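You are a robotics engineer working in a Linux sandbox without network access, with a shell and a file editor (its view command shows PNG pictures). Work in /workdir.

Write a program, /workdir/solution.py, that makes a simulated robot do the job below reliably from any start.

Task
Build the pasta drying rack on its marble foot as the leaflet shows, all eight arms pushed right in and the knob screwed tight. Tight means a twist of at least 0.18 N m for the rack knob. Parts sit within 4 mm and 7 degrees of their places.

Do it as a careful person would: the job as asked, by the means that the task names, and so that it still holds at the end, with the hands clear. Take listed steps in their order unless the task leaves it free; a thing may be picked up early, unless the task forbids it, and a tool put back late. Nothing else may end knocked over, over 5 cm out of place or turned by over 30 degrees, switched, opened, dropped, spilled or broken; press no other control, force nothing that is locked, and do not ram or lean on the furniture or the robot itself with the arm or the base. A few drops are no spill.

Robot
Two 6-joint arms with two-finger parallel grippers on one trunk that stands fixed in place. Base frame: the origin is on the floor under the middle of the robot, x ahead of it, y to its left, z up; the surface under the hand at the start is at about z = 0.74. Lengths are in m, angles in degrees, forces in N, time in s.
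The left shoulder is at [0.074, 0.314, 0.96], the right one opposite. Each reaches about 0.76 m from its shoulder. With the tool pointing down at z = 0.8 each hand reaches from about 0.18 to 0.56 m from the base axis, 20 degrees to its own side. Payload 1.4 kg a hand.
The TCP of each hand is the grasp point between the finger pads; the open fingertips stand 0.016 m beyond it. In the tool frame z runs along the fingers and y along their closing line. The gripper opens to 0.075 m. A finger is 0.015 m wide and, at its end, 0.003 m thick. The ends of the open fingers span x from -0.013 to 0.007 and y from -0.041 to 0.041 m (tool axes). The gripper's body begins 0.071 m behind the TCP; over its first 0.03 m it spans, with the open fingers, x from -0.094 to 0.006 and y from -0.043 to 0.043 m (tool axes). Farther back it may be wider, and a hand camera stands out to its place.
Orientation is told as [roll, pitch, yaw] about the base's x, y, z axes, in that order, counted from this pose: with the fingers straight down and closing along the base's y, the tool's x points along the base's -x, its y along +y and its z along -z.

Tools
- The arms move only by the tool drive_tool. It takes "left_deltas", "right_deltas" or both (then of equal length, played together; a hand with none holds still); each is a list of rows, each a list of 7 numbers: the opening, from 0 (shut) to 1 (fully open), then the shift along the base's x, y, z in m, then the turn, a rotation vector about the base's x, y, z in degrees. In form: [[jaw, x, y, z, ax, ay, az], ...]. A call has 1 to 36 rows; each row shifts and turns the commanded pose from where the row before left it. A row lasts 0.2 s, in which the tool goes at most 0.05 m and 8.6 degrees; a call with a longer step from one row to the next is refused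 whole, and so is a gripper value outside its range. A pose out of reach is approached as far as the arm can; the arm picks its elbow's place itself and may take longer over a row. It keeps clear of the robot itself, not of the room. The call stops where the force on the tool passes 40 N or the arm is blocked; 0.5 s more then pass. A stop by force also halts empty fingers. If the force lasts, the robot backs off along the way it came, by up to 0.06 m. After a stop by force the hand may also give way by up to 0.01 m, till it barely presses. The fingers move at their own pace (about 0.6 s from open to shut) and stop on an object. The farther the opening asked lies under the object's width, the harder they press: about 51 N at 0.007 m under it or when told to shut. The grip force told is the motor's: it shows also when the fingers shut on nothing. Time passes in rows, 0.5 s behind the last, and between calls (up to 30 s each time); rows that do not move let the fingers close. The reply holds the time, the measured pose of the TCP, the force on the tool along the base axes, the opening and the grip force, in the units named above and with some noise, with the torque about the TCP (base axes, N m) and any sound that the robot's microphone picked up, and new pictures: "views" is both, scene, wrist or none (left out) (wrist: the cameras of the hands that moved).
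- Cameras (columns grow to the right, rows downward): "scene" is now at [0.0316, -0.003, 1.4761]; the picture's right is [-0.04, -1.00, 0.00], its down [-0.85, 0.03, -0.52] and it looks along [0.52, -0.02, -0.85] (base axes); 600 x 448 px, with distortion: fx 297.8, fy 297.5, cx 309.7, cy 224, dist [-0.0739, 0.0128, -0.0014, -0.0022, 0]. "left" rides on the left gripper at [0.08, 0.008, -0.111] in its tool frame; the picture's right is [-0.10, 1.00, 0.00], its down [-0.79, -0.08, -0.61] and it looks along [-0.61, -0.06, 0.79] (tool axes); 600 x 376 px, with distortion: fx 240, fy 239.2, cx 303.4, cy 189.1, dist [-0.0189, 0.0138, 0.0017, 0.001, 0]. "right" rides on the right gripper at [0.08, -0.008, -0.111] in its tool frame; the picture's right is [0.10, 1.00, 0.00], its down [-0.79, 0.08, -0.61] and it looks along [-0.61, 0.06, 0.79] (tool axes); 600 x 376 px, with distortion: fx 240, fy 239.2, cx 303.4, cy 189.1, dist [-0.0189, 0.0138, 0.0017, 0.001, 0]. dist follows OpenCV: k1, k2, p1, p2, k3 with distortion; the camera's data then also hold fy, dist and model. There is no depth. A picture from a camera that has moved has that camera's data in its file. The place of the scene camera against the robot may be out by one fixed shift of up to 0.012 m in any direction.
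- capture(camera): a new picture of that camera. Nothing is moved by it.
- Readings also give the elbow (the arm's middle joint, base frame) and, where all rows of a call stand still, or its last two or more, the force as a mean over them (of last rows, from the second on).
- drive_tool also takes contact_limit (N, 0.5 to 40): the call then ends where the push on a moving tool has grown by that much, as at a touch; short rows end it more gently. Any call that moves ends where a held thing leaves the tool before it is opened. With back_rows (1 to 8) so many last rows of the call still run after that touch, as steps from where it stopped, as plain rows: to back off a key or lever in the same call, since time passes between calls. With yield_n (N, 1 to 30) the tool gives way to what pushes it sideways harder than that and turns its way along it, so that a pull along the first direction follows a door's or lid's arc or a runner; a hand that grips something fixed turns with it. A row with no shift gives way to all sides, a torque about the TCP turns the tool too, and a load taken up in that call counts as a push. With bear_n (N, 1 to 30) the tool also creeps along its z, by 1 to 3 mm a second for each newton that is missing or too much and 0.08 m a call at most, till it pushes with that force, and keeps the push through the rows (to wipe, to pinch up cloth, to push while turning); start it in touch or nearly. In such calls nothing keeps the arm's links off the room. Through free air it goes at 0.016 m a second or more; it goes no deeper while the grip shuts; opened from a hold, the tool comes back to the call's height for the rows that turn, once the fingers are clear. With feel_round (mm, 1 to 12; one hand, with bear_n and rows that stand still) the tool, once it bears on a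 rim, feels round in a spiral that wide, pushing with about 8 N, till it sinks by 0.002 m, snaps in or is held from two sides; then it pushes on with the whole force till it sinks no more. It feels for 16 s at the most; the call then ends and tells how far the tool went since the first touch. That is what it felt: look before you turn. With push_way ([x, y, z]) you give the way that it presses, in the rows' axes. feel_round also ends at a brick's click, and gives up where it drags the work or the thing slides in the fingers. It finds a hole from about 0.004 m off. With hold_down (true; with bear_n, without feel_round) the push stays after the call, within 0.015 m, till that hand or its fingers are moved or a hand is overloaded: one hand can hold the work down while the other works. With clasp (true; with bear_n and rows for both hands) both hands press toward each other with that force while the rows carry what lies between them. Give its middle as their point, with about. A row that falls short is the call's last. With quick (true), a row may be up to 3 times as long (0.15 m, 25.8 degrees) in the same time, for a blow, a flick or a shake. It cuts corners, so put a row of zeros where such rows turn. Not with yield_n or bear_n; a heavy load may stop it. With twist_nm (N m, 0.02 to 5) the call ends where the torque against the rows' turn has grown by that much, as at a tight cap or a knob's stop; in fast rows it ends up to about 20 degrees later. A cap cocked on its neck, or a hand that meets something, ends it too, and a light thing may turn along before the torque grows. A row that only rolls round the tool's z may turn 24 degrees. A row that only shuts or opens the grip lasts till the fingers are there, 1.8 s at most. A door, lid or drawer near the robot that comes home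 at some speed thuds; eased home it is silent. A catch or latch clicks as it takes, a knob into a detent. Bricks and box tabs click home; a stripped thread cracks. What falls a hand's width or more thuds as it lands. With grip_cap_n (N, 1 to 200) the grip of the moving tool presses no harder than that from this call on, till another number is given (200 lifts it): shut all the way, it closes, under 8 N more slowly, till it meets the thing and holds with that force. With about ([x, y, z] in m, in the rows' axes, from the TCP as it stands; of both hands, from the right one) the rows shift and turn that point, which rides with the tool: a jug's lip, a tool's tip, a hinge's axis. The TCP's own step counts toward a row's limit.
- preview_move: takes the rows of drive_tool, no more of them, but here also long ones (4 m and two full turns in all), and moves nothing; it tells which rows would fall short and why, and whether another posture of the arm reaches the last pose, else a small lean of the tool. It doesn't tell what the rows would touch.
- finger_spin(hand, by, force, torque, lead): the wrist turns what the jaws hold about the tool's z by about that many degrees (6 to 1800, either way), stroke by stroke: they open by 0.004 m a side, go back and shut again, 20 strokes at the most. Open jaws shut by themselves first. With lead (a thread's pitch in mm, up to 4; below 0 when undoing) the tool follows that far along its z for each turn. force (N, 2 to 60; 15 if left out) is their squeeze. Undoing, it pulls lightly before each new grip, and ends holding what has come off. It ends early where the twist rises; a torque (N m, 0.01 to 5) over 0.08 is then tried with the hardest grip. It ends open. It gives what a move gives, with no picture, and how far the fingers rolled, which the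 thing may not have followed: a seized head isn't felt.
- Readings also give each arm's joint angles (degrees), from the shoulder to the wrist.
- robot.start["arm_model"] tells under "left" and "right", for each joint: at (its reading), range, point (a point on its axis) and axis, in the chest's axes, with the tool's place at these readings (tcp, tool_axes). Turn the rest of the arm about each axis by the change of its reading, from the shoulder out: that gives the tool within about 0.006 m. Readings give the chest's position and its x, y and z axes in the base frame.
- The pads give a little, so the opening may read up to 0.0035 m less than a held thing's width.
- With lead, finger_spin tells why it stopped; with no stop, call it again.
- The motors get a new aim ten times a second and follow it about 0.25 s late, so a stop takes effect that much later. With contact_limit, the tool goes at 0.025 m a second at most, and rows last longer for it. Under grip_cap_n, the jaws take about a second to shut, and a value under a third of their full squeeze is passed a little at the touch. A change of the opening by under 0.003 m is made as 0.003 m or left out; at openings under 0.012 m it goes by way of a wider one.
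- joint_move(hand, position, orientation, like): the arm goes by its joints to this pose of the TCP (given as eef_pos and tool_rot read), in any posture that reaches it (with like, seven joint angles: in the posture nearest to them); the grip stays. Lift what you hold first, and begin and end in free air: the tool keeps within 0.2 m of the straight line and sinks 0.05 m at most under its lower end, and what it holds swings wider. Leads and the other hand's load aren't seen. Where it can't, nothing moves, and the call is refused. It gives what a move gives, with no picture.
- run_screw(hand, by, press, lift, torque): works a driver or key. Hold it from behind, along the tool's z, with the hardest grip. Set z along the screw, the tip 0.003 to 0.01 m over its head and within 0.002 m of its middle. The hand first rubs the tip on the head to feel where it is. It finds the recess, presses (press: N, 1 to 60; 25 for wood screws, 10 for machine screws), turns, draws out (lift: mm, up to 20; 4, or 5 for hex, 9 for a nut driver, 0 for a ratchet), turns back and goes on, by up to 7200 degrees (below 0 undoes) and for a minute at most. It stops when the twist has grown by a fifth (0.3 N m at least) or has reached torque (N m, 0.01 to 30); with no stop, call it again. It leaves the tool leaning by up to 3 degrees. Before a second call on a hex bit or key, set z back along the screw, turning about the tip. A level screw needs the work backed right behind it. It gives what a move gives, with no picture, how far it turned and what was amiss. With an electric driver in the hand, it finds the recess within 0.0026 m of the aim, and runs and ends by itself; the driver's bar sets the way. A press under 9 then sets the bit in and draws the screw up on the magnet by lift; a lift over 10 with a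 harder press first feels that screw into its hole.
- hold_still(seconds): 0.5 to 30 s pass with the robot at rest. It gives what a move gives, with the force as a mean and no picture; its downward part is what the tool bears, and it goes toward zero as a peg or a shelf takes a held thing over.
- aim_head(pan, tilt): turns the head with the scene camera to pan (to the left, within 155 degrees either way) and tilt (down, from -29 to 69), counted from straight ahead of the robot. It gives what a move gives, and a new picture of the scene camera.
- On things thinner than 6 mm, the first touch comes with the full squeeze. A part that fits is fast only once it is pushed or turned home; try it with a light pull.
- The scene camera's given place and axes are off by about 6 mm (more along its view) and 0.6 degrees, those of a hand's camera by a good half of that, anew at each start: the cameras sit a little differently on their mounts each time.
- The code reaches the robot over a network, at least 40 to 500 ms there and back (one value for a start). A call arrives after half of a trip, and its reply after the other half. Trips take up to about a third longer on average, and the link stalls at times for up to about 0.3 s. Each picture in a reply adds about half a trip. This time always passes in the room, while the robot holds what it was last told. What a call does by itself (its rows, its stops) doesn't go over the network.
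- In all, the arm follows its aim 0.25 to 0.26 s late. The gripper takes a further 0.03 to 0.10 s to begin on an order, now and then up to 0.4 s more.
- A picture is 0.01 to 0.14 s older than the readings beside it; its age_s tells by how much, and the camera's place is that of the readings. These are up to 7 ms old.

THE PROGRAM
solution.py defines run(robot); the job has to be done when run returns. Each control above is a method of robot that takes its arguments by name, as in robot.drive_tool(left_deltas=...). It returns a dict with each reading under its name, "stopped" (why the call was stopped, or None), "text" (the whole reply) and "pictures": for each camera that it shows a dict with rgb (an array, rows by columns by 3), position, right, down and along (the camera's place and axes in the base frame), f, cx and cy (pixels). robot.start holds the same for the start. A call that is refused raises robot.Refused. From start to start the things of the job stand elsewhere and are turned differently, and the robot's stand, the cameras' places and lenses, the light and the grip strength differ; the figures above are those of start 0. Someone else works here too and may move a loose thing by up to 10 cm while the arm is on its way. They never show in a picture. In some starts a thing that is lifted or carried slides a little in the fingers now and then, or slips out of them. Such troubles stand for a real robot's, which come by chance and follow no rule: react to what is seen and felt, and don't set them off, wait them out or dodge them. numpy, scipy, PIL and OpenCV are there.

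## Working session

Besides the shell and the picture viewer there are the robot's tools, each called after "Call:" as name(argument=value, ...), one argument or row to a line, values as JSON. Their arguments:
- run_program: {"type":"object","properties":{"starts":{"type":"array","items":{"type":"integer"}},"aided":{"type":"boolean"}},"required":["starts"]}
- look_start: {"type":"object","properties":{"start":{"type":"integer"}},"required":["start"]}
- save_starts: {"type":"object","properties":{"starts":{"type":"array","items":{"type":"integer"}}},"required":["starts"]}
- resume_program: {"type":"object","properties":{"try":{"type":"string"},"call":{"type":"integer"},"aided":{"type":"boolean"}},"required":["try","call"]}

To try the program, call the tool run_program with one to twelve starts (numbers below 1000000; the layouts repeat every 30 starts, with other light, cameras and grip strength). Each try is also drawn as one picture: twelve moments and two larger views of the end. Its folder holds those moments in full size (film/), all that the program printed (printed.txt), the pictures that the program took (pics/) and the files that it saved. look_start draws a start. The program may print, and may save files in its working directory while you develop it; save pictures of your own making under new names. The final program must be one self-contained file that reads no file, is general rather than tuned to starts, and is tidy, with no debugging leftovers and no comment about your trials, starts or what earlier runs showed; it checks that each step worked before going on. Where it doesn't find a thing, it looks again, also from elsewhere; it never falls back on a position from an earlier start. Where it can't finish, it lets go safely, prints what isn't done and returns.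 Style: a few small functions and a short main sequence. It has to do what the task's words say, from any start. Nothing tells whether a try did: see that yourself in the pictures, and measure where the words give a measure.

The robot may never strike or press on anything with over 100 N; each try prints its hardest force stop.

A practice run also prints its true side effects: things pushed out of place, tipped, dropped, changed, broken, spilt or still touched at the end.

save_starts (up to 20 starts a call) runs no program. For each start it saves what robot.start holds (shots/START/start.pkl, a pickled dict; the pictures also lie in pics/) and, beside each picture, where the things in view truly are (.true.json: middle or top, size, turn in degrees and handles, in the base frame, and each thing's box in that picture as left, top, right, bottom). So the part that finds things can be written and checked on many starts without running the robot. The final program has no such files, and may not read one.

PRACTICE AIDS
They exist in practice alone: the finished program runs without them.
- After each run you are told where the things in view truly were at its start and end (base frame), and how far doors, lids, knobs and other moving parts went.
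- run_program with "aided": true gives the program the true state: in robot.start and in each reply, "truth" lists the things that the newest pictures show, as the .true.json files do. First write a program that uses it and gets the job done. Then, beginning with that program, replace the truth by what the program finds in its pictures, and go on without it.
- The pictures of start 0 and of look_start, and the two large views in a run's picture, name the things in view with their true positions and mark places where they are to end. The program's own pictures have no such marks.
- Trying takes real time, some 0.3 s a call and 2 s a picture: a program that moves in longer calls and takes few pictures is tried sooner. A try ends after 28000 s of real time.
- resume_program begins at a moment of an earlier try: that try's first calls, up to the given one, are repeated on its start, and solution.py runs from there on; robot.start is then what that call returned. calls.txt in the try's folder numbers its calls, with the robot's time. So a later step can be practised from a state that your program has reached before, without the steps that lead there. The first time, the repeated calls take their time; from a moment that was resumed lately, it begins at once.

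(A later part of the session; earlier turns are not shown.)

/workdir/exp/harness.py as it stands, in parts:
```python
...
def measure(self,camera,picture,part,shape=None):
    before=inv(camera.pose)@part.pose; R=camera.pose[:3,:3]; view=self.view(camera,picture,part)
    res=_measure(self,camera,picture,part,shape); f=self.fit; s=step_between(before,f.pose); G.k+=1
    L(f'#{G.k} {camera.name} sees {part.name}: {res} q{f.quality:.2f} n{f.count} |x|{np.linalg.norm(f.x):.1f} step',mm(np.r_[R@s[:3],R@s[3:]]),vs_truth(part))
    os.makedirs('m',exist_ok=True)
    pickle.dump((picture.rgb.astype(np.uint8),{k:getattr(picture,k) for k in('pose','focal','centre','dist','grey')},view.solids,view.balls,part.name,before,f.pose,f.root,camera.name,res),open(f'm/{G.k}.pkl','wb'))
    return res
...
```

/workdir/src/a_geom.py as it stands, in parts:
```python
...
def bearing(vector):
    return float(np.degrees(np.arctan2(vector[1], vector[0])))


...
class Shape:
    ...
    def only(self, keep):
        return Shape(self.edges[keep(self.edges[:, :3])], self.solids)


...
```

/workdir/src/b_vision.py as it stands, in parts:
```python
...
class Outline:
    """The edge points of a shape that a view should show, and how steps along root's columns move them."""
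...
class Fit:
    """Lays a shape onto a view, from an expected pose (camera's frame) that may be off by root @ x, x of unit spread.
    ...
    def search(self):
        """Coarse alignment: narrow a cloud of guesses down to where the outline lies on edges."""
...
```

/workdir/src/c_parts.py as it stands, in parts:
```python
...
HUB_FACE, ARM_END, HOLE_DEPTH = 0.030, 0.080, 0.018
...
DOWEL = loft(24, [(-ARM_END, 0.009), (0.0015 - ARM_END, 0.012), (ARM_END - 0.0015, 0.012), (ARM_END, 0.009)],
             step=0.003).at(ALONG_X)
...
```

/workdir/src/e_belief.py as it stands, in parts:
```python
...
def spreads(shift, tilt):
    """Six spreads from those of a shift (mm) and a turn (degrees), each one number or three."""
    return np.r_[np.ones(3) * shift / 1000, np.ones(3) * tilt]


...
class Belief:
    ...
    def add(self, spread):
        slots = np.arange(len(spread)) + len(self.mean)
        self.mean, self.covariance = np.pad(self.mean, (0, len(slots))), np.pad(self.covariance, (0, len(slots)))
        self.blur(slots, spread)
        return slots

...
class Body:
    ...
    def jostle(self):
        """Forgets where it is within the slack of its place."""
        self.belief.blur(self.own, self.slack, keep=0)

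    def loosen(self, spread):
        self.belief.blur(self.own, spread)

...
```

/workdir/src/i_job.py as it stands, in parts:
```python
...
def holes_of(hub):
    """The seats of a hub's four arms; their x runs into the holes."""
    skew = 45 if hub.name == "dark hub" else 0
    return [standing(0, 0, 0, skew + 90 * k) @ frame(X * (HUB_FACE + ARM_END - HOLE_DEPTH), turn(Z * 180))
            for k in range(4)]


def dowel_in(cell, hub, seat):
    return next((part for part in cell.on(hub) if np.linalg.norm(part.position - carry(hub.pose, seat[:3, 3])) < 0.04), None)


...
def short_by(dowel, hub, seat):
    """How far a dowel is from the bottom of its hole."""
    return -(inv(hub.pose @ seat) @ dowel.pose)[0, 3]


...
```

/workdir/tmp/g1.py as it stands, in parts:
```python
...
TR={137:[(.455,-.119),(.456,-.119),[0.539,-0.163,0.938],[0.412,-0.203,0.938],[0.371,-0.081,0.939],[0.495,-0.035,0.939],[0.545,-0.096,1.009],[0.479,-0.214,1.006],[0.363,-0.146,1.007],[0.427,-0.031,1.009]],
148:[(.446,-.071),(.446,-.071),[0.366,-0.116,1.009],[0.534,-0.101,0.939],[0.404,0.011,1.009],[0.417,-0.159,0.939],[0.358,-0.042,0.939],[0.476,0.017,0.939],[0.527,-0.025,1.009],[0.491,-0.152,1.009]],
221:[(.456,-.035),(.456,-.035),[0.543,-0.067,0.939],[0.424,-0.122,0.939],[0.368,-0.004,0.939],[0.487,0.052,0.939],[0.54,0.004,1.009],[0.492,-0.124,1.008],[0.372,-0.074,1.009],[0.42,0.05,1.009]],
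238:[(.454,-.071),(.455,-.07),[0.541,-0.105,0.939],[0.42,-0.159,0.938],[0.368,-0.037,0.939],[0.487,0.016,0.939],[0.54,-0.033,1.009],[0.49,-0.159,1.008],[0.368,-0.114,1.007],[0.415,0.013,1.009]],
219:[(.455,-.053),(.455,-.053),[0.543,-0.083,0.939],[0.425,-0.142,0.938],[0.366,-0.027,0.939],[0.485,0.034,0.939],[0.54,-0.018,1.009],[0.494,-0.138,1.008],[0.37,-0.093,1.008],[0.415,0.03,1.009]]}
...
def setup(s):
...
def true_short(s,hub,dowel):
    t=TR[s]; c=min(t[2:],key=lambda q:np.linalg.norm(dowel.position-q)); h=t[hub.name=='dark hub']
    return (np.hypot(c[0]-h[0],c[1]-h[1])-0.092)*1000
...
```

View /workdir/tmp/a.png

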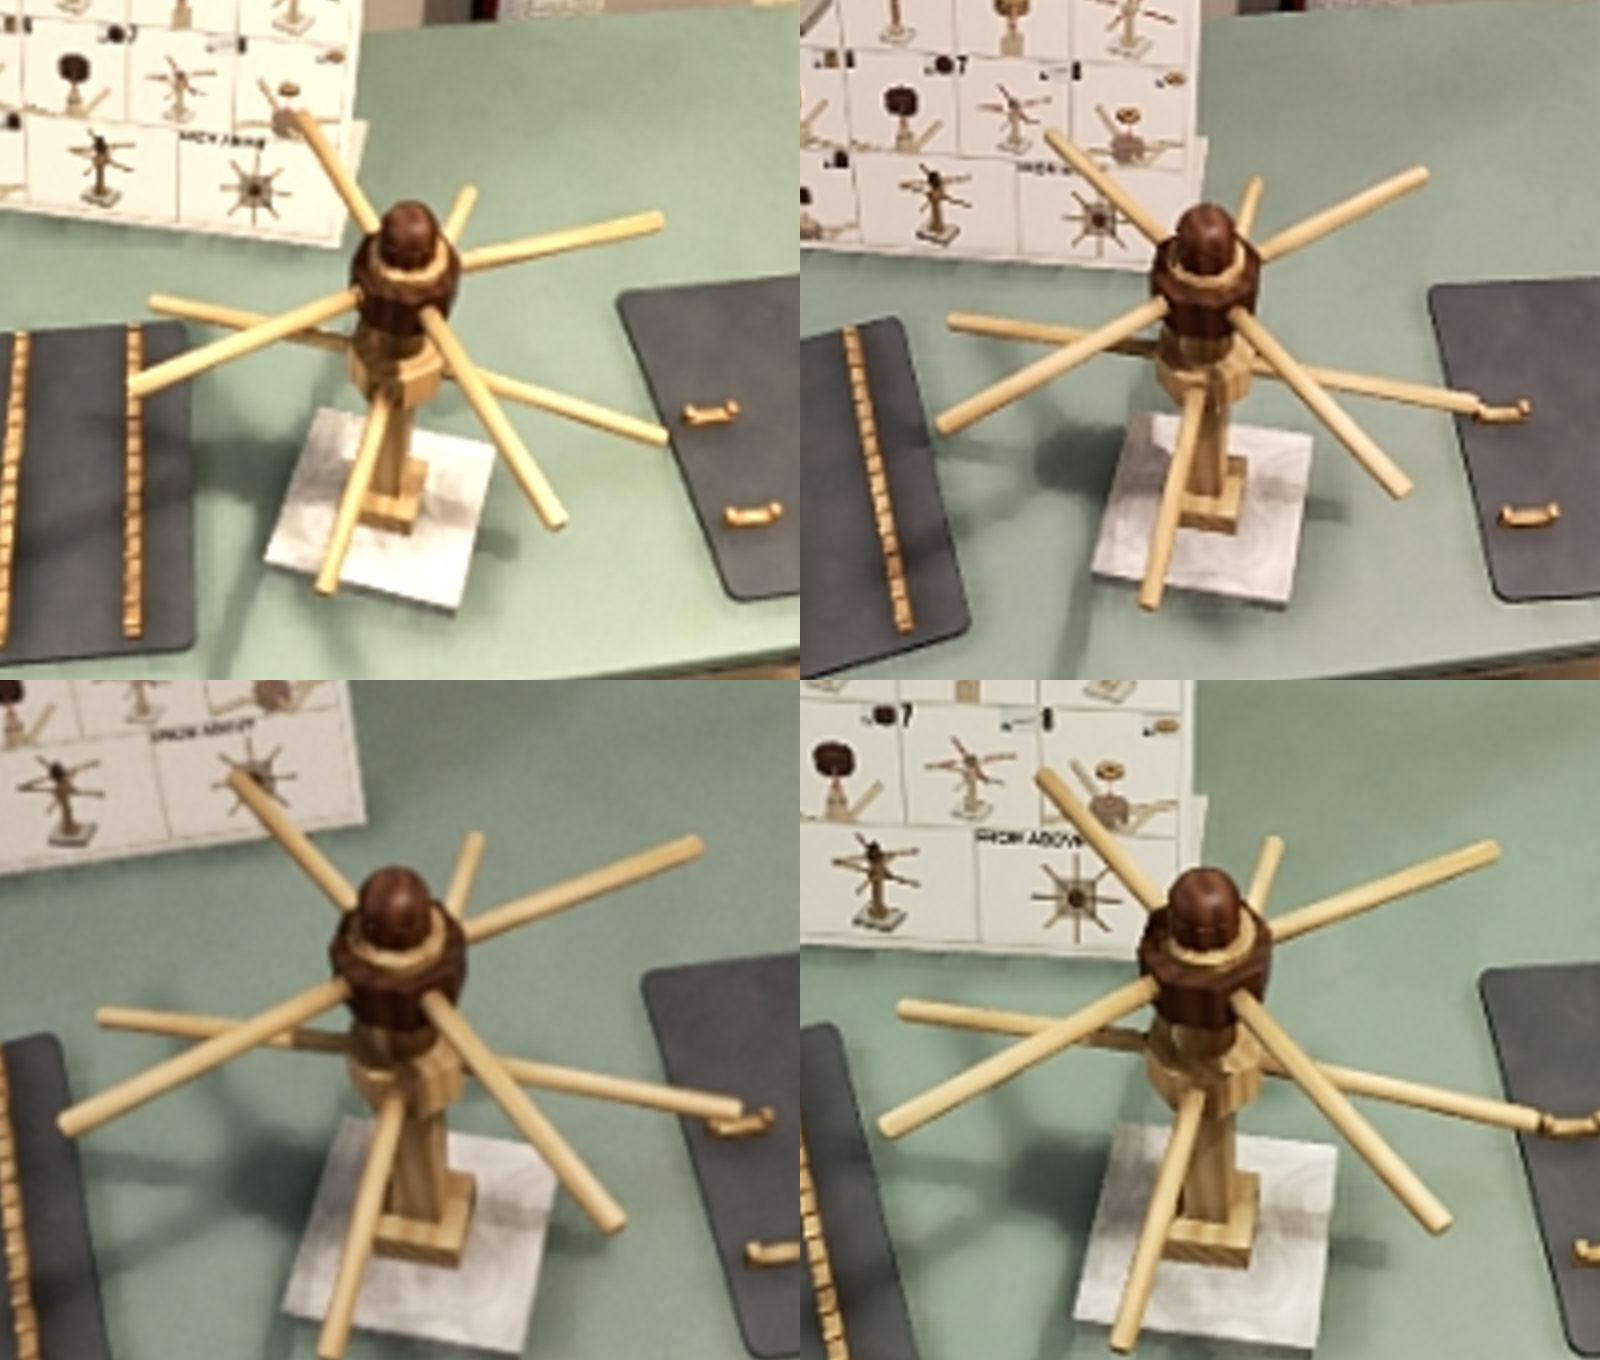

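```bash
cd /workdir && cat > tmp/g2.py <<'E'
exec(open('/workdir/tmp/g1.py').read().split("if __name__")[0])
SP=[2.5]
def _outline(self,spacing): return Outline(self.view,self.shape,self.pose,self.root,spacing*getattr(self.shape,'fine',1))
Fit.outline=_outline
for length,fine,sig in ((0.012,0.4,0.004),(0.02,0.5,0.004),(0.012,0.4,0.006)):
  END=DOWEL.only(lambda p:p[:,0]<length-ARM_END); END.fine=fine; errs=[]
  print('==',length,fine,sig)
  for s in TR:
    cell,pics=setup(s); pic=pics[0]
    for p in cell.rack.values(): p.loosen(p.slack*[.5,.5,.5,.3,.3,1])
    for p in cell.rack.values(): cell.measure(cell.head,pic,p)
    out=[]; D=[]
    for name in('light hub','dark hub'):
        hub=cell.rack[name]
        for seat in holes_of(hub):
            d=dowel_in(cell,hub,seat); d.slack=spreads(np.array([.5,.5,.5]),np.array([0.7,0.7,2.5])); d.jostle(); D.append((hub,seat,d))
    for hub,seat,d in D: a=cell.measure(cell.head,pic,d)
    for hub,seat,d in D:
        d.loosen(np.r_[sig*np.abs(seat[:3,0]),0,0,0])
        b=cell.measure(cell.head,pic,d,END); q=cell.fit
        e,t=short_by(d,hub,seat)*1000,true_short(s,hub,d); errs.append(e-t)
        out.append('%s%d %.1f/%.1f%s'%(hub.name[0],bearing(d.position-hub.position),e,t,'' if b else ' %s q%.2f n%d'%(b,q.quality,q.count)))
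    print(s,' | '.join(out))
  print(np.mean(errs),np.std(errs))
E
python3 tmp/g2.py
```

```text
== 0.012 0.4 0.004
137 l-27 2.0/2.8 | l64 -0.1/1.0 None q0.60 n12 | l155 -1.1/0.2 | l-117 -0.2/2.4 None q0.60 n13 | d13 1.1/-0.1 | d107 -0.1/0.7 None q0.55 n13 | d-163 3.7/4.8 | d-76 -0.3/5.7
148 l-19 -0.1/1.0 None q0.35 n11 | l70 2.7/1.0 | l162 2.6/0.7 | l-107 1.3/0.7 | d28 -0.1/1.2 None q0.54 n11 | d117 0.9/0.1 | d-150 -0.3/-0.2 | d-61 2.2/0.7
221 l-18 1.3/0.7 | l71 1.8/0.4 | l162 -0.8/1.3 | l-108 -0.1/0.7 None q0.61 n13 | d-67 3.6/4.0 | d26 1.4/0.6 | d114 1.6/0.3 | d-153 -0.8/0.6
238 l-21 0.2/1.4 | l69 1.4/1.0 | l159 -1.6/0.5 | l-111 2.6/2.3 | d-68 2.7/3.6 | d24 0.5/0.7 | d115 0.1/0.1 | d-153 3.2/5.5
219 l-108 2.4/1.9 | l-17 -0.1/1.0 None q0.40 n13 | l70 0.9/0.0 | l163 -1.5/0.7 | d-65 0.8/1.5 | d22 -0.1/-0.1 None q0.65 n13 | d115 1.2/0.1 | d-154 -0.3/1.9
-0.47388204954180824 1.5092551411565516
== 0.02 0.5 0.004
137 l-27 -0.1/2.8 None q0.50 n12 | l64 1.7/1.0 | l155 -1.1/0.2 | l-117 4.0/2.4 | d13 1.2/-0.1 | d106 1.4/0.7 | d-163 3.2/4.8 | d-76 -0.9/5.7
148 l-19 -0.1/1.0 False q0.40 n15 | l70 2.6/1.0 | l162 -1.3/0.7 | l-108 1.4/0.7 | d29 2.3/1.2 | d117 1.0/0.1 | d-150 -0.3/-0.2 | d-61 1.6/0.7
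221 l-18 1.3/0.7 | l71 1.6/0.4 | l162 -0.8/1.3 | l-108 2.1/0.7 | d-67 2.3/4.0 | d26 1.6/0.6 | d114 1.6/0.3 | d-153 -0.8/0.6
238 l-21 0.4/1.4 | l69 1.4/1.0 | l159 -1.4/0.5 | l-111 2.6/2.3 | d-68 2.7/3.6 | d23 0.6/0.7 | d115 0.1/0.1 | d-153 3.2/5.5
219 l-108 2.3/1.9 | l-17 1.8/1.0 | l70 0.8/0.0 | l163 -1.7/0.7 | d-65 0.5/1.5 | d22 0.5/-0.1 | d115 1.2/0.1 | d-154 -0.1/1.9
-0.3389068492105369 1.6561061511228532
== 0.012 0.4 0.006
137 l-27 2.8/2.8 | l64 -0.1/1.0 None q0.65 n13 | l155 -1.2/0.2 | l-117 4.4/2.4 | d13 -0.2/-0.1 False q0.08 n14 | d106 1.3/0.7 | d-163 4.3/4.8 | d-77 5.4/5.7
148 l-19 -0.1/1.0 None q0.35 n11 | l70 3.1/1.0 | l162 -1.5/0.7 | l-107 1.4/0.7 | d28 -0.1/1.2 None q0.60 n12 | d117 1.0/0.1 | d-148 -0.7/-0.2 | d-61 3.0/0.7
221 l-18 1.6/0.7 | l71 1.9/0.4 | l162 -0.8/1.3 | l-108 17.2/0.7 | d-66 4.7/4.0 | d26 -0.1/0.6 None q0.64 n13 | d114 1.6/0.3 | d-153 -0.8/0.6
238 l-21 0.3/1.4 | l69 1.5/1.0 | l159 -1.7/0.5 | l-111 2.7/2.3 | d-67 3.6/3.6 | d24 0.7/0.7 | d115 0.1/0.1 | d-153 3.6/5.5
219 l-108 2.5/1.9 | l-17 -0.1/1.0 None q0.40 n13 | l70 1.0/0.0 | l163 -1.6/0.7 | d-65 0.9/1.5 | d22 -0.1/-0.1 None q0.65 n13 | d115 1.3/0.1 | d-154 -0.3/1.9
0.22001751961465915 2.895508768027987
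```

```bash
cd /workdir && for s in 137 148 219 221 238; do echo "## $s: $(grep -c stroke runs/033_start$s/log.txt) strokes"; grep stroke runs/033_start$s/log.txt | tail -6 | sed -E 's/stopped in row.*measured one/STOP/' | cut -c1-80 | tr '\n' ';'; echo; awk '/=== step 10/{f=1} f' runs/033_start$s/log.txt | grep -E " R 1r" | grep -oE "gap 0\.0(3|41)[0-9]*" | cut -c8- | tr '\n' ' '; echo; done; cat src/f_find.py
```

```text
## 137: 23 strokes
[738 1345s] stroke 100 None [-0.08, -0.06, 0.01];[742 1358s] stroke 100 None [0.01, -0.11, 0.08];[746 1372s] stroke 100 None [-0.07, -0.12, 0.05];[760 1404s] stroke 100 None [-0.04, -0.15, 0.13];[764 1416s] stroke 44 STOP [0.13, -0.15, -0.03];[768 1424s] stroke 4 STOP [0.12, -0.04, 0.0];
33 33 33 33 33 33 33 331 33 33 33 33 33 331 33 33 33 32 324 326 414 33 321 323 
## 148: 23 strokes
[746 1235s] stroke 100 None [-0.06, 0.01, 0.07];[750 1246s] stroke 100 None [-0.03, -0.09, 0.05];[754 1258s] stroke 100 None [0.04, 0.13, 0.1];[758 1270s] stroke 99 None [-0.01, -0.09, 0.09];[762 1280s] stroke 56 STOP [-0.03, 0.08, 0.0];[766 1288s] stroke 2 STOP [0.02, -0.07, -0.01];
33 33 33 33 326 33 33 33 33 33 33 33 33 33 33 33 33 33 33 33 33 326 326 
## 219: 23 strokes
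[721 1244s] stroke 99 None [0.03, 0.02, 0.02];[725 1259s] stroke 100 None [0.0, -0.22, 0.15];[729 1273s] stroke 99 None [0.01, -0.08, 0.12];[733 1288s] stroke 99 None [-0.09, 0.07, 0.12];[737 1300s] stroke 57 STOP [-0.02, -0.08, 0.0];[741 1308s] stroke 5 STOP [0.07, -0.02, 0.11];
33 329 33 329 329 33 329 33 329 329 329 329 33 329 329 329 33 329 329 329 329 33 325 
## 221: 23 strokes
[866 1530s] stroke 99 None [-0.02, -0.05, 0.06];[870 1542s] stroke 100 None [0.03, -0.09, 0.06];[874 1554s] stroke 100 None [-0.02, -0.15, 0.03];[878 1566s] stroke 100 None [0.0, -0.2, 0.07];[882 1578s] stroke 62 STOP [-0.04, 0.12, -0.03];[886 1586s] stroke 3 STOP [0.09, -0.07, 0.0];
328 328 328 328 328 329 329 329 329 328 329 328 328 329 328 329 328 328 329 328 328 328 328 
## 238: 23 strokes
[865 1469s] stroke 100 None [-0.04, -0.07, 0.05];[869 1482s] stroke 100 None [0.02, -0.2, 0.03];[873 1494s] stroke 100 None [0.01, -0.14, 0.01];[877 1507s] stroke 100 None [-0.02, -0.18, 0.1];[881 1518s] stroke 47 STOP [-0.05, 0.06, 0.04];[885 1526s] stroke 3 STOP [0.09, -0.1, -0.03];
33 33 33 33 33 33 33 33 33 33 33 33 33 33 33 33 33 33 33 33 33 323 33 
# ---------------------------------------------------------------- finding parts on the table

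GRID = np.stack(np.meshgrid(np.arange(0.15, 0.93, 0.003), np.arange(-0.8, 0.8, 0.003), indexing="ij"), -1)


def from_above(picture, camera_pose, image, height):
    """A map of the picture, laid out on the grid at that height."""
    points = carry(inv(camera_pose), np.dstack([GRID, np.full(GRID.shape[:2], height)]))
    pixels = picture.pixels(points)
    return sample(image, pixels) * (picture.inside(pixels) & (points[..., 2] > 0.03))


def table_top(picture, camera_pose):
    """Which cells of the grid are over the table."""
    green = cv2.erode((from_above(picture, camera_pose, picture.table, TABLE) > 0.7).astype(np.uint8), np.ones((3, 3)))
    largest = max(cv2.findContours(green, cv2.RETR_EXTERNAL, cv2.CHAIN_APPROX_SIMPLE)[0], key=cv2.contourArea)
    return cv2.fillConvexPoly(0 * green, cv2.convexHull(largest), 1) > 0


def band(region, near, far):
    """The cells that lie between near and far outside a region."""
    distance = cv2.distanceTransform((~region).astype(np.uint8), cv2.DIST_L2, 3)
    return (distance > near) & (distance <= far)


def stencil(shape):
    """Weights that answer to a shape's cross-section at height 0, with nothing around it."""
    steps = np.arange(-1, 1.0001, 0.003 / (reach := 0.003 * (np.abs(shape.edges[:, :2]).max() // 0.003 + 7))) * reach
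    points = np.stack(np.meshgrid(steps, steps, [0], [1], indexing="ij"), -1)[:, :, 0, 0]
    inside = np.any([(points @ planes.T <= 0).all(2) for planes in shape.solids], 0)
    around = band(inside, 2, 5.5)
    return inside / inside.sum() - around / around.sum()


def guesses(kind, picture, camera_pose, covered, where, count):
    """Poses at which uncovered wood of the right hue has about the outline of a resting part."""
    found = []
    for rest, yaws in kind.rests:
        level = max(rest[2, 3], kind.level)
        wood = from_above(picture, camera_pose, picture.woods[kind.dark] * ~covered, level)
        poses = [standing(0, 0, 0, yaw) @ rest for yaw in yaws]
        scores = np.array([cv2.filter2D(wood, -1, stencil(kind.shape.at(frame(-Z * level) @ pose))) for pose in poses])
        best = scores.max(0) * where
        peaks = np.argwhere((best == cv2.dilate(best, np.ones((9, 9)))) & (best > 0.15))
        for i, j in sorted(peaks, key=lambda peak: -best[tuple(peak)])[:count]:
            found += [frame((*GRID[i, j], 0)) @ poses[k] for k in np.argsort(-scores[:, i, j])[:kind.turns]]
    return found


def hue_match(kind, picture, pose, covered):
    """How much more of the part's wood there is in its silhouette than around it, from -1 to 1."""
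    whole = picture.silhouette(kind.shape.at(pose).corners)
    inside, around = whole & ~covered, band(whole, 2, 6) & ~covered
    if min(inside.sum(), around.sum()) < 20 or inside.sum() < 0.5 * whole.sum():
        return -1.0
    wood = picture.woods[kind.dark]
    runs_on = sample(wood, picture.pixels(carry(pose, kind.ends))).max() if len(kind.ends) else 0
    return wood[inside].mean() - (wood + 0.5 * picture.paper * (kind.shape is not FOOT))[around].mean() - 0.5 * runs_on


def sightings(kind, view, camera_pose, covered, where, count):
    """Fits of a kind of part to the likely places in a view."""
    back = inv(camera_pose)
    fits = [Fit(view, kind.shape, back @ pose, np.kron(np.eye(2), back[:3, :3]) * kind.spread)
            for pose in guesses(kind, view.picture, camera_pose, covered, where, count)]
    return [fit for fit in fits if fit.quality > 0.4]


def merit(kind, picture, fit, covered):
    return fit.quality + hue_match(kind, picture, fit.pose, covered) - 0.01 * fit.x @ fit.x
```

```bash
cd /workdir && python3 - <<'E'
import re,glob
for f in sorted(glob.glob('runs/03[013]_start*/log.txt')):
    held={'L':False,'R':False}; out=[]
    for l in open(f):
        m=re.search(r'\]\s+([LR]) (\d+)r \((.*?)\).*gap ([\d.]+)',l)
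        if m:
            g=float(m[4]); h=m[1]
            last=g
        m=re.search(r'^\[(\d+) .*#(\d+) (\w+) sees (.*?): (\w+) q([\d.]+) n(\d+) \|x\|([\d.]+) step \((.*?)\) est-true \((.*?)\)',l)
        if m and m[3]!='scene' and int(m[7])>40 and m[5]=='True' and float(m[8])>3.2:
            out.append(f'{m[1]} {m[3]} {m[4]} q{m[6]} x{m[8]} ({m[9]})')
    print(f[5:18],len(out)); print('   '+'\n   '.join(out[:8]))
E
```

```text
030_start137/ 0
   
030_start139/ 7
   173 left rack arm q0.78 x3.9 (2.5 -1.7 4.2 | -0.2 -0.1 0.5)
   296 left rack arm q0.95 x3.4 (-3.8 1.8 3.2 | -0.1 0.3 -0.8)
   488 right dark hub q0.87 x3.5 (-5.5 -4.8 0.4 | 0.2 0.0 -2.0)
   510 right rack post q0.60 x3.9 (3.7 -10.0 -0.1 | 0.5 0.2 -0.4)
   514 right dark hub q0.88 x4.7 (3.6 3.9 0.8 | -0.4 0.1 -2.8)
   544 right rack post q0.68 x3.4 (6.3 -6.6 0.0 | 0.4 0.3 -0.1)
   548 right rack post q0.49 x3.7 (-7.2 6.7 -0.2 | -0.4 -0.4 0.1)
030_start146/ 0
   
030_start148/ 7
   25 right marble foot q0.84 x3.3 (-1.4 -7.0 -10.4 | -0.7 0.1 -0.0)
   241 right rack arm q0.86 x4.4 (-1.1 1.5 2.4 | -0.6 -1.5 0.1)
   245 right rack arm q0.82 x4.0 (-0.2 0.8 2.1 | -0.5 -1.5 0.4)
   275 right rack arm q0.94 x3.7 (-0.3 0.5 -2.3 | 0.7 1.5 -0.3)
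   291 right rack arm q0.89 x3.4 (-0.7 -0.0 -1.6 | 0.5 1.2 -0.1)
   299 right rack arm q0.95 x3.3 (-0.4 0.3 2.2 | -0.5 -1.3 0.0)
   335 right rack arm q0.64 x5.9 (-4.4 1.3 -11.6 | 3.5 16.7 1.8)
031_start137/ 2
   23 right marble foot q0.68 x3.3 (7.3 27.5 12.9 | 4.5 -1.3 -3.0)
   771 right rack post q0.53 x3.6 (2.9 -9.2 0.1 | 0.5 0.2 -0.1)
031_start148/ 1
   25 right marble foot q0.84 x3.5 (-1.7 -8.0 -10.6 | -0.8 0.1 -0.0)
031_start214/ 0
   
031_start219/ 0
   
031_start221/ 0
   
031_start228/ 0
   
031_start229/ 0
   
031_start238/ 1
   6 left light hub q0.93 x3.4 (14.5 -4.2 -16.3 | -0.2 -0.4 -0.7)
033_start137/ 1
   23 right marble foot q0.72 x3.4 (7.8 28.2 13.0 | 4.6 -1.5 -3.0)
033_start148/ 2
   25 right marble foot q0.87 x3.5 (-0.4 -9.0 -10.8 | -0.8 0.0 -0.1)
   488 right rack arm q0.96 x5.3 (-1.5 2.4 -9.6 | 14.9 9.5 -0.4)
033_start219/ 4
   93 right light hub q0.84 x3.3 (-0.5 3.2 -0.2 | 0.1 0.1 -0.0)
   512 left rack arm q0.84 x3.9 (6.3 2.0 4.3 | -0.0 -0.5 -0.3)
   516 left rack arm q0.81 x3.3 (5.3 0.6 3.6 | 0.0 -0.5 -0.3)
   518 left rack arm q0.91 x3.3 (2.5 -1.3 5.3 | -0.0 -0.2 0.7)
033_start221/ 1
   671 left rack arm q0.99 x3.5 (6.0 1.2 0.7 | -0.4 -0.5 -0.5)
033_start229/ 0
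   
033_start238/ 1
   6 left light hub q0.97 x3.3 (13.5 -3.7 -16.0 | 0.4 -0.9 0.3)
```

```bash
cd /workdir && grep -E "^\[(48[0-9]|46[4-9]|47[0-2]) " runs/033_start148/log.txt | grep -vE "None q" | cut -c1-190 | head -50; echo; grep -E "^\[(33[0-6]) " runs/030_start148/log.txt | grep -vE "None q" | cut -c1-190 | tail -14
```

```text
[464 735s] #676 left sees rack arm: True q0.93 n122 |x|1.5 step (-2.5 0.3 -1.5 | 0.3 0.3 0.6) est-true (17.1 12.3 -2.7) yaw -79.0 tilt 11
[465 740s]     L 19r (16.5 71.5 -61.3 | -13.5 -27.3 -79.5) -> (607.0 341.7 810.5) F[-2.06, -0.92, 0.08] T[0.02, -0.01, 0.02] gap 0.0262    
[466 740s] #677 left sees rack arm: True q0.93 n69 |x|2.1 step (-4.1 -2.5 4.3 | 1.7 0.5 1.8) est-true (13.8 10.7 0.4) yaw -79.0 tilt 11
[467 741s]     L 5r (8.7 -28.8 -17.2 | 1.8 0.1 1.4) -> (614.6 312.6 793.6) F[5.11, 1.52, -0.81] T[-0.04, -0.01, -0.03] gap 0.0262    
[468 741s] #678 left sees rack arm: True q0.91 n78 |x|0.7 step (-0.1 -0.4 0.4 | 0.0 -0.1 -0.1) est-true (13.8 10.6 0.4) yaw -79.0 tilt 11
[469 743s]     L 5r (15.0 -22.8 -25.4 | 0.3 -0.1 0.2) -> (629.2 290.3 769.1) F[-6.91, -1.03, 1.23] T[-0.05, 0.03, -0.03] gap 0.0262    
[470 744s]     L 3r (1.6 -2.3 -3.1 | 0.3 -0.0 0.2) -> (631.0 287.7 766.1) F[-5.94, -0.38, 1.17] T[0.01, 0.04, -0.04] gap 0.0262    
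[471 745s]     L 1r (0.0 0.0 0.0 | 0.0 0.0 0.0) -> (631.0 287.5 765.8) F[-0.8, 0.07, 0.74] T[-0.05, -0.04, -0.01] gap 0.0105    
[472 747s]     L 9r (-11.0 18.8 60.3 | -0.1 0.1 -0.0) -> (620.0 306.4 823.8) F[3.01, 0.58, -1.99] T[0.02, 0.01, 0.01] gap 0.0105    
[480 757s]     R 1r (0.0 0.0 0.0 | 0.0 0.0 0.0) -> (444.5 -62.6 1027.2) F[-3.59, -3.89, -0.34] T[0.02, -0.04, 0.0] gap 0.0595    
[481 761s]     R 20r (-8.9 -6.7 -0.9 | -2.5 -1.3 101.7) -> (437.0 -70.9 1025.9) F[-4.69, -0.44, -0.34] T[0.12, -0.01, -0.73] gap 0.0595    
[482 763s]     R 3r (-0.1 0.6 0.2 | 0.1 -0.0 -3.0) -> (435.4 -70.1 1026.5) F[6.51, -0.67, 3.99] T[-0.09, 0.19, -0.19] gap 0.0595    
[483 764s]     R 1r (0.0 0.0 0.0 | 0.0 0.0 0.0) -> (435.6 -70.3 1026.4) F[1.33, 0.16, 0.71] T[0.05, 0.03, 0.0] gap 0.0745    
[484 766s]     R 6r (-7.2 -37.2 32.6 | -0.1 -0.0 0.0) -> (428.1 -106.6 1058.0) F[0.73, 0.85, -1.55] T[0.0, 0.0, 0.0] gap 0.0745    
[485 769s]     R 13r (-32.2 12.8 48.9 | -0.0 -1.9 -48.0) -> (395.8 -94.0 1108.6) F[3.12, 1.3, 3.05] T[0.01, 0.07, 0.04] gap 0.0303    
[486 769s] #682 right sees rack post: True q0.72 n32 |x|0.4 step (0.4 -1.0 -0.5 | -0.1 -0.1 0.6) est-true (11.2 8.3 0.5) yaw -16.0 tilt 0
[486 769s] #684 right sees dark hub: True q0.89 n192 |x|0.9 step (-2.2 -1.3 1.4 | 0.3 -0.2 -1.2) est-true (9.1 7.2 0.8) yaw 77.0 tilt 1
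[487 775s]     L 26r (-274.2 -219.2 211.5 | -5.2 15.8 22.5) -> (347.6 86.7 1036.9) F[3.04, -1.25, 1.98] T[-0.02, -0.03, -0.03] gap 0.0105    
[488 775s] #686 right sees rack post: True q0.75 n32 |x|0.2 step (0.2 -0.1 -0.1 | -0.0 -0.0 0.1) est-true (9.4 7.2 0.5) yaw -16.0 tilt 0
[488 775s] #687 right sees light hub: True q0.63 n21 |x|0.7 step (-0.0 0.5 0.2 | 0.4 0.1 -2.0) est-true (8.3 7.4 0.7) yaw 74.0 tilt 0
[488 775s] #688 right sees wooden spacer: True q0.85 n18 |x|0.2 step (-0.0 -0.0 0.0 | 0.2 0.2 0.1) est-true (9.2 7.2 0.5) yaw -107.0 tilt 0
[488 775s] #689 right sees dark hub: True q0.94 n197 |x|0.5 step (-0.1 -0.2 0.2 | 0.0 0.0 0.0) est-true (9.0 6.9 0.8) yaw 77.0 tilt 1
[488 775s] #690 right sees rack arm: True q0.96 n104 |x|5.3 step (-1.5 2.4 -9.6 | 14.9 9.5 -0.4) est-true (8.1 9.9 1.4) yaw -58.0 tilt 39
[489 775s] #691 left sees marble foot: True q0.76 n186 |x|2.2 step (-1.9 -0.1 -1.1 | 0.2 0.1 -5.3) est-true (9.1 7.0 0.0) yaw -18.0 tilt 0
[489 775s] #692 left sees rack post: True q0.87 n91 |x|0.5 step (-0.0 -0.1 0.0 | -0.1 0.2 -0.1) est-true (9.1 7.1 0.6) yaw -16.0 tilt 0
[489 775s] #693 left sees light hub: True q0.83 n100 |x|0.8 step (0.3 0.2 0.4 | 0.2 0.5 -0.7) est-true (8.4 7.4 1.1) yaw 74.0 tilt 0
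[489 775s] #694 left sees wooden spacer: True q0.79 n33 |x|0.4 step (-0.2 -0.1 0.2 | -0.0 -0.0 0.0) est-true (9.2 7.1 0.7) yaw -107.0 tilt 0
[489 775s] #695 left sees dark hub: True q0.86 n37 |x|0.5 step (-0.1 0.3 0.4 | -0.0 -0.0 -0.0) est-true (9.2 7.3 1.1) yaw 77.0 tilt 1
[489 775s] #696 left sees rack arm: True q0.87 n38 |x|1.1 step (0.6 -0.8 0.4 | 0.3 0.2 0.1) est-true (8.4 9.7 1.9) yaw -58.0 tilt 39

[330 476s]     R 6r (-9.8 -35.8 33.4 | -0.1 -0.0 0.0) -> (440.5 -101.6 1047.9) F[2.3, 0.72, -0.58] T[0.02, -0.01, 0.0] gap 0.0405    
[331 478s]     R 8r (-23.4 -0.9 -18.6 | 0.8 -0.1 -4.2) -> (417.5 -103.4 1028.4) F[6.14, 0.02, 2.67] T[-0.01, 0.04, 0.0] gap 0.0751    
[332 478s] #480 right sees rack post: True q0.80 n161 |x|1.2 step (5.2 -2.9 0.6 | 0.1 0.2 -2.5) est-true (9.0 7.3 0.5) yaw 163.0 tilt 0
[332 478s] #482 right sees light hub: True q0.87 n182 |x|2.3 step (0.4 1.6 1.2 | 2.1 1.2 3.1) est-true (9.4 8.5 0.5) yaw -107.0 tilt 2
[333 482s]     L 15r (-97.0 -175.1 165.9 | 1.0 -4.1 -28.6) -> (302.7 16.3 976.9) F[1.95, 6.81, -5.96] T[0.15, 0.12, 0.83] gap 0.0099    
[334 482s] #483 left sees marble foot: True q0.84 n208 |x|2.6 step (-5.1 -7.7 -0.8 | -0.3 0.3 -0.0) est-true (6.7 5.6 0.0) yaw 161.0 tilt 0
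[334 482s] #484 left sees rack post: False q0.25 n93 |x|0.7 step (-0.0 -0.3 0.1 | 0.2 -0.1 0.2) est-true (9.9 12.3 -0.5) yaw 161.0 tilt 3
[334 482s] #485 left sees light hub: False q0.22 n82 |x|0.3 step (0.2 0.4 0.1 | 0.0 0.1 0.0) est-true (10.2 14.8 0.7) yaw -109.0 tilt 5
[334 482s] #486 left sees rack arm: False q0.15 n43 |x|0.5 step (-0.3 0.2 -0.8 | 0.3 1.4 0.2) est-true (-14.8 -38.3 1.3) yaw -102.0 tilt 30
[335 482s] #488 right sees rack post: True q0.65 n158 |x|0.3 step (0.0 0.1 -0.1 | 0.1 -0.0 -0.1) est-true (9.9 12.2 -0.5) yaw 161.0 tilt 3
[335 482s] #489 right sees light hub: False q0.28 n188 |x|0.2 step (0.0 -0.1 0.1 | -0.0 0.0 -0.0) est-true (10.1 14.7 0.7) yaw -109.0 tilt 5
[335 482s] #490 right sees rack arm: True q0.64 n105 |x|5.9 step (-4.4 1.3 -11.6 | 3.5 16.7 1.8) est-true (-20.3 -36.3 -9.3) yaw -102.0 tilt 30
[336 485s]     L 9r (8.7 -36.1 -21.0 | -9.3 -12.4 -5.5) -> (317.2 -13.2 952.9) F[1.23, 5.76, 0.39] T[0.26, 0.12, 0.95] gap 0.0099    
```

```bash
cd /workdir && grep -E "^\[(473|474) " runs/033_start148/log.txt | cut -c1-190 | head; echo; for f in runs/03[013]_start*/log.txt; do echo $f $(grep -cE "left sees rack arm: False" $f) $(grep -cE "right sees rack arm: False q0.[0-3]. n([5-9][0-9]|1..) " $f); done; python3 - <<'E'
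import re,glob
# looks right after a lift
for f in sorted(glob.glob('runs/03[013]_start*/log.txt')):
    L=open(f).read().split('\n'); out=[]
    for i,l in enumerate(L[:-2]):
        if re.search(r'[LR] 1r .*gap 0\.0(1|27|3[23]|4[23]|5[89])',l) and re.search(r'[LR] (8|9|10)r',L[i+1]) and ' sees ' in L[i+2]:
            m=re.search(r'^\[(\d+) .*sees (.*?): (\w+) q([\d.]+) n(\d+) \|x\|([\d.]+)',L[i+2]); out.append(f'{m[2][-3:]}:{m[3][0]}{m[4][1:]}/{m[6]}')
    print(f[5:18],' '.join(out))
E
```

```text
[473 747s] #679 left sees rack arm: False q0.22 n51 |x|0.4 step (-0.0 -0.0 0.0 | -0.3 -0.1 -0.2) est-true (10.6 11.1 10.4) yaw -72.0 tilt 23
[474 751s]     R 13r (-11.4 45.5 -29.0 | -3.7 1.2 -44.8) -> (387.8 -45.4 1078.6) F[-2.7, -5.5, -4.39] T[0.05, 0.0, 0.0] gap 0.0751    

runs/030_start137/log.txt 0 0
runs/030_start139/log.txt 0 0
runs/030_start146/log.txt 0 0
runs/030_start148/log.txt 4 1
runs/031_start137/log.txt 9 10
runs/031_start148/log.txt 1 0
runs/031_start214/log.txt 0 0
runs/031_start219/log.txt 0 0
runs/031_start221/log.txt 0 0
runs/031_start228/log.txt 5 1
runs/031_start229/log.txt 2 0
runs/031_start238/log.txt 1 0
runs/033_start137/log.txt 15 0
runs/033_start148/log.txt 25 0
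runs/033_start219/log.txt 15 0
runs/033_start221/log.txt 13 0
runs/033_start229/log.txt 1 0
runs/033_start238/log.txt 3 0
030_start137/ ost:T.91/2.8
030_start139/ ost:T.89/1.0 hub:T.77/2.6 arm:T.78/3.9 arm:T.84/2.6 arm:T.90/2.2 arm:T.90/2.5 cer:T.98/1.6 hub:T.84/0.7 arm:T.87/1.5 arm:T.90/2.5 arm:T.90/1.7 arm:T.91/2.0 her:T.93/1.0 nob:T.72/1.0
030_start146/ ost:T.92/0.5 hub:T.82/0.8 arm:T.92/1.4 arm:T.95/1.0 arm:T.91/1.8 arm:T.92/1.3 cer:T.87/0.7 hub:T.80/1.1 arm:T.94/1.4 arm:T.85/1.3 arm:T.91/1.3 arm:T.86/2.0 her:T.94/0.2 nob:T.85/0.4
030_start148/ ost:T.99/1.3 hub:T.77/0.9 arm:T.93/0.7 arm:T.97/0.7
031_start137/ ost:T.87/2.4 ost:T.87/1.3 ost:T.94/2.3 hub:T.75/0.9 arm:T.98/1.5 arm:T.95/0.9 arm:T.00/0.9 arm:T.00/0.3 arm:T.00/0.3 cer:T.76/1.5 hub:T.82/0.6 arm:T.97/0.7 arm:T.92/1.1 arm:T.94/1.2 arm:T.00/0.5 arm:T.91/0.6 arm:T.98/0.7 her:T.91/1.2
031_start148/ ost:T.98/0.7
031_start214/ ost:T.85/0.7
031_start219/ ost:T.99/0.8
031_start221/ ost:T.97/1.5
031_start228/ ost:T.00/0.4 hub:T.83/0.7 arm:T.68/2.4 arm:T.66/1.6 arm:T.64/1.5 arm:T.64/1.6 cer:T.95/1.5 hub:T.79/0.4 arm:T.92/1.9 arm:T.62/1.9 arm:T.96/1.3 arm:T.67/1.2 nob:T.78/0.6
031_start229/ 
031_start238/ ost:T.00/0.9
033_start137/ ost:T.73/0.6 hub:T.81/0.7 arm:T.93/1.0 arm:T.00/1.0 arm:T.95/0.6 arm:T.94/0.5 cer:T.99/2.0 hub:T.80/0.5 arm:T.98/1.4 arm:T.95/0.7 arm:T.92/0.7 arm:T.93/2.2 nob:T.79/0.6
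033_start148/ ost:T.96/0.5 hub:T.74/1.3 arm:T.93/0.9 arm:T.71/3.2 arm:T.92/0.5 arm:T.93/1.0 cer:T.83/1.2 hub:T.84/0.5 arm:T.99/0.7 arm:F.22/0.4 arm:T.97/2.1 arm:T.96/1.0 her:T.56/1.0 nob:T.82/0.9
033_start219/ ost:T.00/0.8 hub:T.84/0.3 arm:T.96/1.1 arm:T.94/0.9 arm:T.89/0.7 arm:T.00/0.3 cer:T.87/0.7 hub:T.81/0.5 arm:T.99/0.4 arm:T.00/1.3 arm:T.96/0.8 arm:T.95/1.8 her:T.71/1.1 nob:T.82/0.5
033_start221/ ost:T.98/1.3 hub:T.77/1.3 arm:T.89/0.8 arm:T.96/0.3 arm:T.97/0.7 arm:T.83/0.9 cer:T.91/1.1 hub:T.80/0.8 arm:T.98/0.7 arm:T.93/0.9 arm:T.95/0.4 arm:T.93/1.1 her:T.65/0.9 nob:T.54/0.4
033_start229/ ost:T.99/0.5 ost:T.71/0.7 ost:T.00/0.7
033_start238/ ost:T.99/0.3 hub:T.75/0.9 arm:T.00/0.7 arm:T.98/0.4 arm:T.97/0.8 arm:T.00/0.6 cer:T.86/0.8 hub:T.79/0.9 arm:T.95/0.4 arm:T.97/0.7 arm:T.94/0.5 arm:T.94/2.0 her:T.90/1.0 nob:T.92/0.6
```

```bash
cd /workdir && python3 - <<'E'
import re,glob
for f in sorted(glob.glob('runs/03[013]_start*/log.txt')):
    out=[]; step=0; seen=set()
    for l in open(f):
        m=re.search(r'=== step (\d+)',l)
        if m: step=int(m[1])
        m=re.search(r'^\[(\d+) .*#(\d+) (\w+) sees (.*?): False q([\d.]+) n(\d+) .*est-true \((.*?)\) yaw (\S+) tilt (\S+)',l)
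        if m:
            e=[float(v) for v in m[7].split()]
            if (e[0]**2+e[1]**2)**.5>32 and (m[4],step) not in seen: seen.add((m[4],step)); out.append(f's{step} c{m[1]} {m[4]} ({m[7]}) yaw {m[8]} tilt {m[9]}')
    print(f[5:18],' | '.join(out))
E
grep -B3 -A12 "TROUBLE" runs/033_start148/log.txt | grep -E "TROUBLE|sees rack arm: (False|True)|found" | cut -c1-170 | head -40
```

```text
030_start137/ 
030_start139/ s3 c87 light hub (47.9 33.8 -0.1) yaw 126.0 tilt 0
030_start146/ 
030_start148/ s4 c334 rack arm (-14.8 -38.3 1.3) yaw -102.0 tilt 30 | s4 c338 marble foot (14.3 40.4 0.0) yaw 165.0 tilt 0 | s4 c338 rack post (16.8 47.5 -0.4) yaw 165.0 tilt 3 | s4 c338 light hub (17.2 50.1 0.9) yaw -105.0 tilt 4
031_start137/ 
031_start148/ 
031_start214/ 
031_start219/ 
031_start221/ 
031_start228/ 
031_start229/ s0 c34 rack arm (2.3 -54.5 -5.0) yaw -93.0 tilt 11 | s2 c52 rack arm (2.7 -54.8 -5.1) yaw -93.0 tilt 11
031_start238/ 
033_start137/ s3 c96 light hub (45.1 -58.7 6.4) yaw 52.0 tilt 0
033_start148/ 
033_start219/ 
033_start221/ 
033_start229/ s0 c3 rack arm (31.9 8.9 -5.9) yaw -93.0 tilt 11
033_start238/ 
[119 266s] #180 left sees rack arm: False q0.59 n47 |x|1.3 step (-3.0 -5.3 2.2 | -0.1 -0.0 -0.5) est-true (21.5 15.1 -3.3) yaw -79.0 tilt 11
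[121 271s] #181 left sees rack arm: False q0.19 n76 |x|1.4 step (-3.9 -1.3 0.5 | 0.1 0.3 0.1) est-true (14.3 14.7 -5.4) yaw -79.0 tilt 11
[121 271s] TROUBLE Lost('the rack arm is not where it was') ['fit_arms', 'fit_dowel', 'take_dowel', 'take', 'close_in', 'confirm']
[123 276s] #184 left sees rack arm: True q0.83 n121 |x|0.6 step (-0.6 0.1 -0.4 | -0.0 0.0 0.1) est-true (14.2 14.7 -5.5) yaw -79.0 tilt 11
[123 276s] #185 left sees rack arm: True q0.85 n119 |x|0.5 step (0.0 0.4 -0.2 | -0.1 0.1 0.1) est-true (14.0 14.2 -3.1) yaw -79.0 tilt 11
[123 276s] #187 left sees rack arm: True q0.81 n115 |x|2.1 step (-1.0 -3.2 3.1 | 0.2 -0.1 -0.1) est-true (16.0 10.3 -3.8) yaw -79.0 tilt 11
[123 276s] #188 left sees rack arm: True q0.78 n108 |x|0.7 step (0.4 0.5 -1.0 | -0.1 0.1 0.0) est-true (15.2 13.1 -2.0) yaw -79.0 tilt 11
[123 276s] #191 left sees rack arm: False q0.60 n103 |x|0.9 step (0.0 -0.1 -0.5 | -0.4 0.1 -0.1) est-true (-20.5 6.0 -1.7) yaw -79.0 tilt 11
[123 276s] #192 left sees rack arm: False q0.62 n82 |x|0.5 step (0.1 -0.5 0.2 | 0.2 0.0 0.2) est-true (17.7 10.2 -1.9) yaw -79.0 tilt 11
[181 352s] #258 left sees rack arm: False q0.55 n71 |x|1.3 step (-3.4 -5.4 2.9 | -0.1 -0.1 -0.6) est-true (21.6 15.9 -3.8) yaw -79.0 tilt 11
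[183 357s] #259 left sees rack arm: False q0.39 n76 |x|1.2 step (-1.6 0.4 -1.5 | 0.3 0.1 0.1) est-true (15.1 10.0 -3.0) yaw -79.0 tilt 11
[183 357s] TROUBLE Lost('the rack arm is not where it was') ['fit_arms', 'fit_dowel', 'take_dowel', 'take', 'close_in', 'confirm']
[185 362s] #262 left sees rack arm: True q0.78 n44 |x|1.7 step (-2.0 -0.8 -0.1 | -0.1 -0.1 0.3) est-true (13.1 14.3 -4.6) yaw -79.0 tilt 11
[185 362s] #264 left sees rack arm: True q0.91 n123 |x|1.0 step (-0.0 0.7 0.8 | 0.2 -0.1 0.0) est-true (15.0 10.1 -3.0) yaw -79.0 tilt 11
[185 362s] #265 left sees rack arm: True q0.84 n117 |x|0.9 step (0.1 0.1 0.4 | 0.1 0.1 -0.1) est-true (14.2 13.1 -1.5) yaw -79.0 tilt 11
[185 362s] #268 left sees rack arm: True q0.75 n118 |x|0.5 step (0.0 0.0 -0.3 | -0.2 -0.1 0.0) est-true (15.3 13.8 -1.2) yaw -79.0 tilt 11
[185 362s] #269 left sees rack arm: False q0.66 n109 |x|0.5 step (-0.6 -0.3 1.2 | 0.4 0.0 0.2) est-true (17.1 10.3 -2.0) yaw -79.0 tilt 11
[185 362s] #270 left sees rack arm: False q0.52 n97 |x|0.3 step (-0.2 -0.1 0.2 | 0.3 0.1 0.2) est-true (15.1 10.1 0.4) yaw -79.0 tilt 11
[559 868s] #819 left sees rack arm: True q0.86 n116 |x|0.7 step (0.2 0.7 0.6 | 0.1 0.3 -0.1) est-true (11.8 9.9 -2.2) yaw -79.0 tilt 11
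[561 873s] #820 left sees rack arm: False q0.35 n79 |x|1.2 step (-1.0 -0.7 1.6 | 0.1 0.0 0.3) est-true (11.8 9.9 -2.2) yaw -79.0 tilt 11
[561 873s] TROUBLE Lost('the rack arm is not where it was') ['fit_arms', 'fit_dowel', 'take_dowel', 'take', 'close_in', 'confirm']
[563 878s] #824 left sees rack arm: True q0.86 n118 |x|0.5 step (0.2 0.4 0.5 | 0.1 0.2 -0.1) est-true (11.8 9.9 -2.1) yaw -79.0 tilt 11
[565 883s] #825 left sees rack arm: False q0.57 n74 |x|2.3 step (-0.8 -0.8 1.8 | 0.7 0.1 0.9) est-true (11.8 9.9 -2.1) yaw -79.0 tilt 11
[565 883s] TROUBLE Lost('the rack arm is not where it was') ['fit_arms', 'fit_dowel', 'take_dowel', 'take', 'close_in', 'confirm']
[567 888s] #829 left sees rack arm: True q0.87 n119 |x|0.6 step (0.3 0.2 0.5 | 0.1 0.2 -0.1) est-true (11.7 10.0 -2.1) yaw -79.0 tilt 11
[569 893s] #830 left sees rack arm: True q0.85 n85 |x|3.2 step (-0.5 -0.6 1.1 | 1.0 -0.1 1.4) est-true (11.2 9.6 -1.4) yaw -79.0 tilt 11
[571 894s] #831 left sees rack arm: True q1.00 n92 |x|1.5 step (0.5 -0.3 -0.4 | 0.5 0.2 0.3) est-true (11.1 9.6 -1.2) yaw -79.0 tilt 11
```

```bash
cd /workdir && cat tmp/m.py | head -30; python3 tmp/m.py 033_start148 -f 2 600 181 259 820 825
```

```text
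"""m.py rundir [-f] cols size k k k-k ...: overlays of measurements"""
exec(open('/workdir/tmp/base.py').read())
SHAPES={'marble foot':FOOT,'rack post':POST,'light hub':LIGHT_HUB,'dark hub':DARK_HUB,'wooden spacer':SPACER,'wooden washer':WASHER,'rack knob':KNOB,'rack arm':DOWEL}
def load(d,k):
    rgb,at,solids,balls,name,before,after,root,cam,res=pickle.load(open(f'{d}/m/{k}.pkl','rb'))[:10]
    P=at['pose']; pic=Picture(dict(rgb=rgb,right=P[:3,0],down=P[:3,1],along=P[:3,2],position=P[:3,3],f=at['focal'][0],fy=at['focal'][1],cx=at['centre'][0]+.5,cy=at['centre'][1]+.5,dist=at['dist']),at['grey'])
    return View(pic,solids,balls),name,before,after,root,cam,res
if __name__=='__main__':
    a=sys.argv[1:]; full='-f' in a; raw='-r' in a; a=[x for x in a if x not in('-f','-r')]
    d=glob.glob('runs/'+a[0]+'*')[0] if not a[0].startswith('runs') else a[0]; cols,size=int(a[1]),int(a[2]); ks=[]
    for x in a[3:]: ks+=list(range(int(x.split('-')[0]),int(x.split('-')[-1])+1))
    ims=[];lab=[]
    for k in ks:
        v,name,before,after,root,cam,res=load(d,k); sc=1.5 if full else 3; im=bright(v.picture,sc)
        px=draw_outline(im.copy() if raw else im,v,SHAPES[name],after,sc)
        if not full:
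            if not len(px): px=v.picture.pixels(carry(after,SHAPES[name].edges[:,:3]))
            c=np.clip((px.min(0)+px.max(0))/2,0,v.picture.size); h=min(max((px.max(0)-px.min(0)).max()/2+15,30),300); lo=np.maximum(c-h,0)*sc; hi=(c+h)*sc
            im=im[int(lo[1]):int(hi[1]),int(lo[0]):int(hi[0])]
        ims.append(im if cam=='scene' else np.ascontiguousarray(im[::-1,::-1])); lab.append(f'{k} {cam} {name} {res}')
    tile(ims,cols,size,int(size*0.64) if full else size,labels=lab)
```

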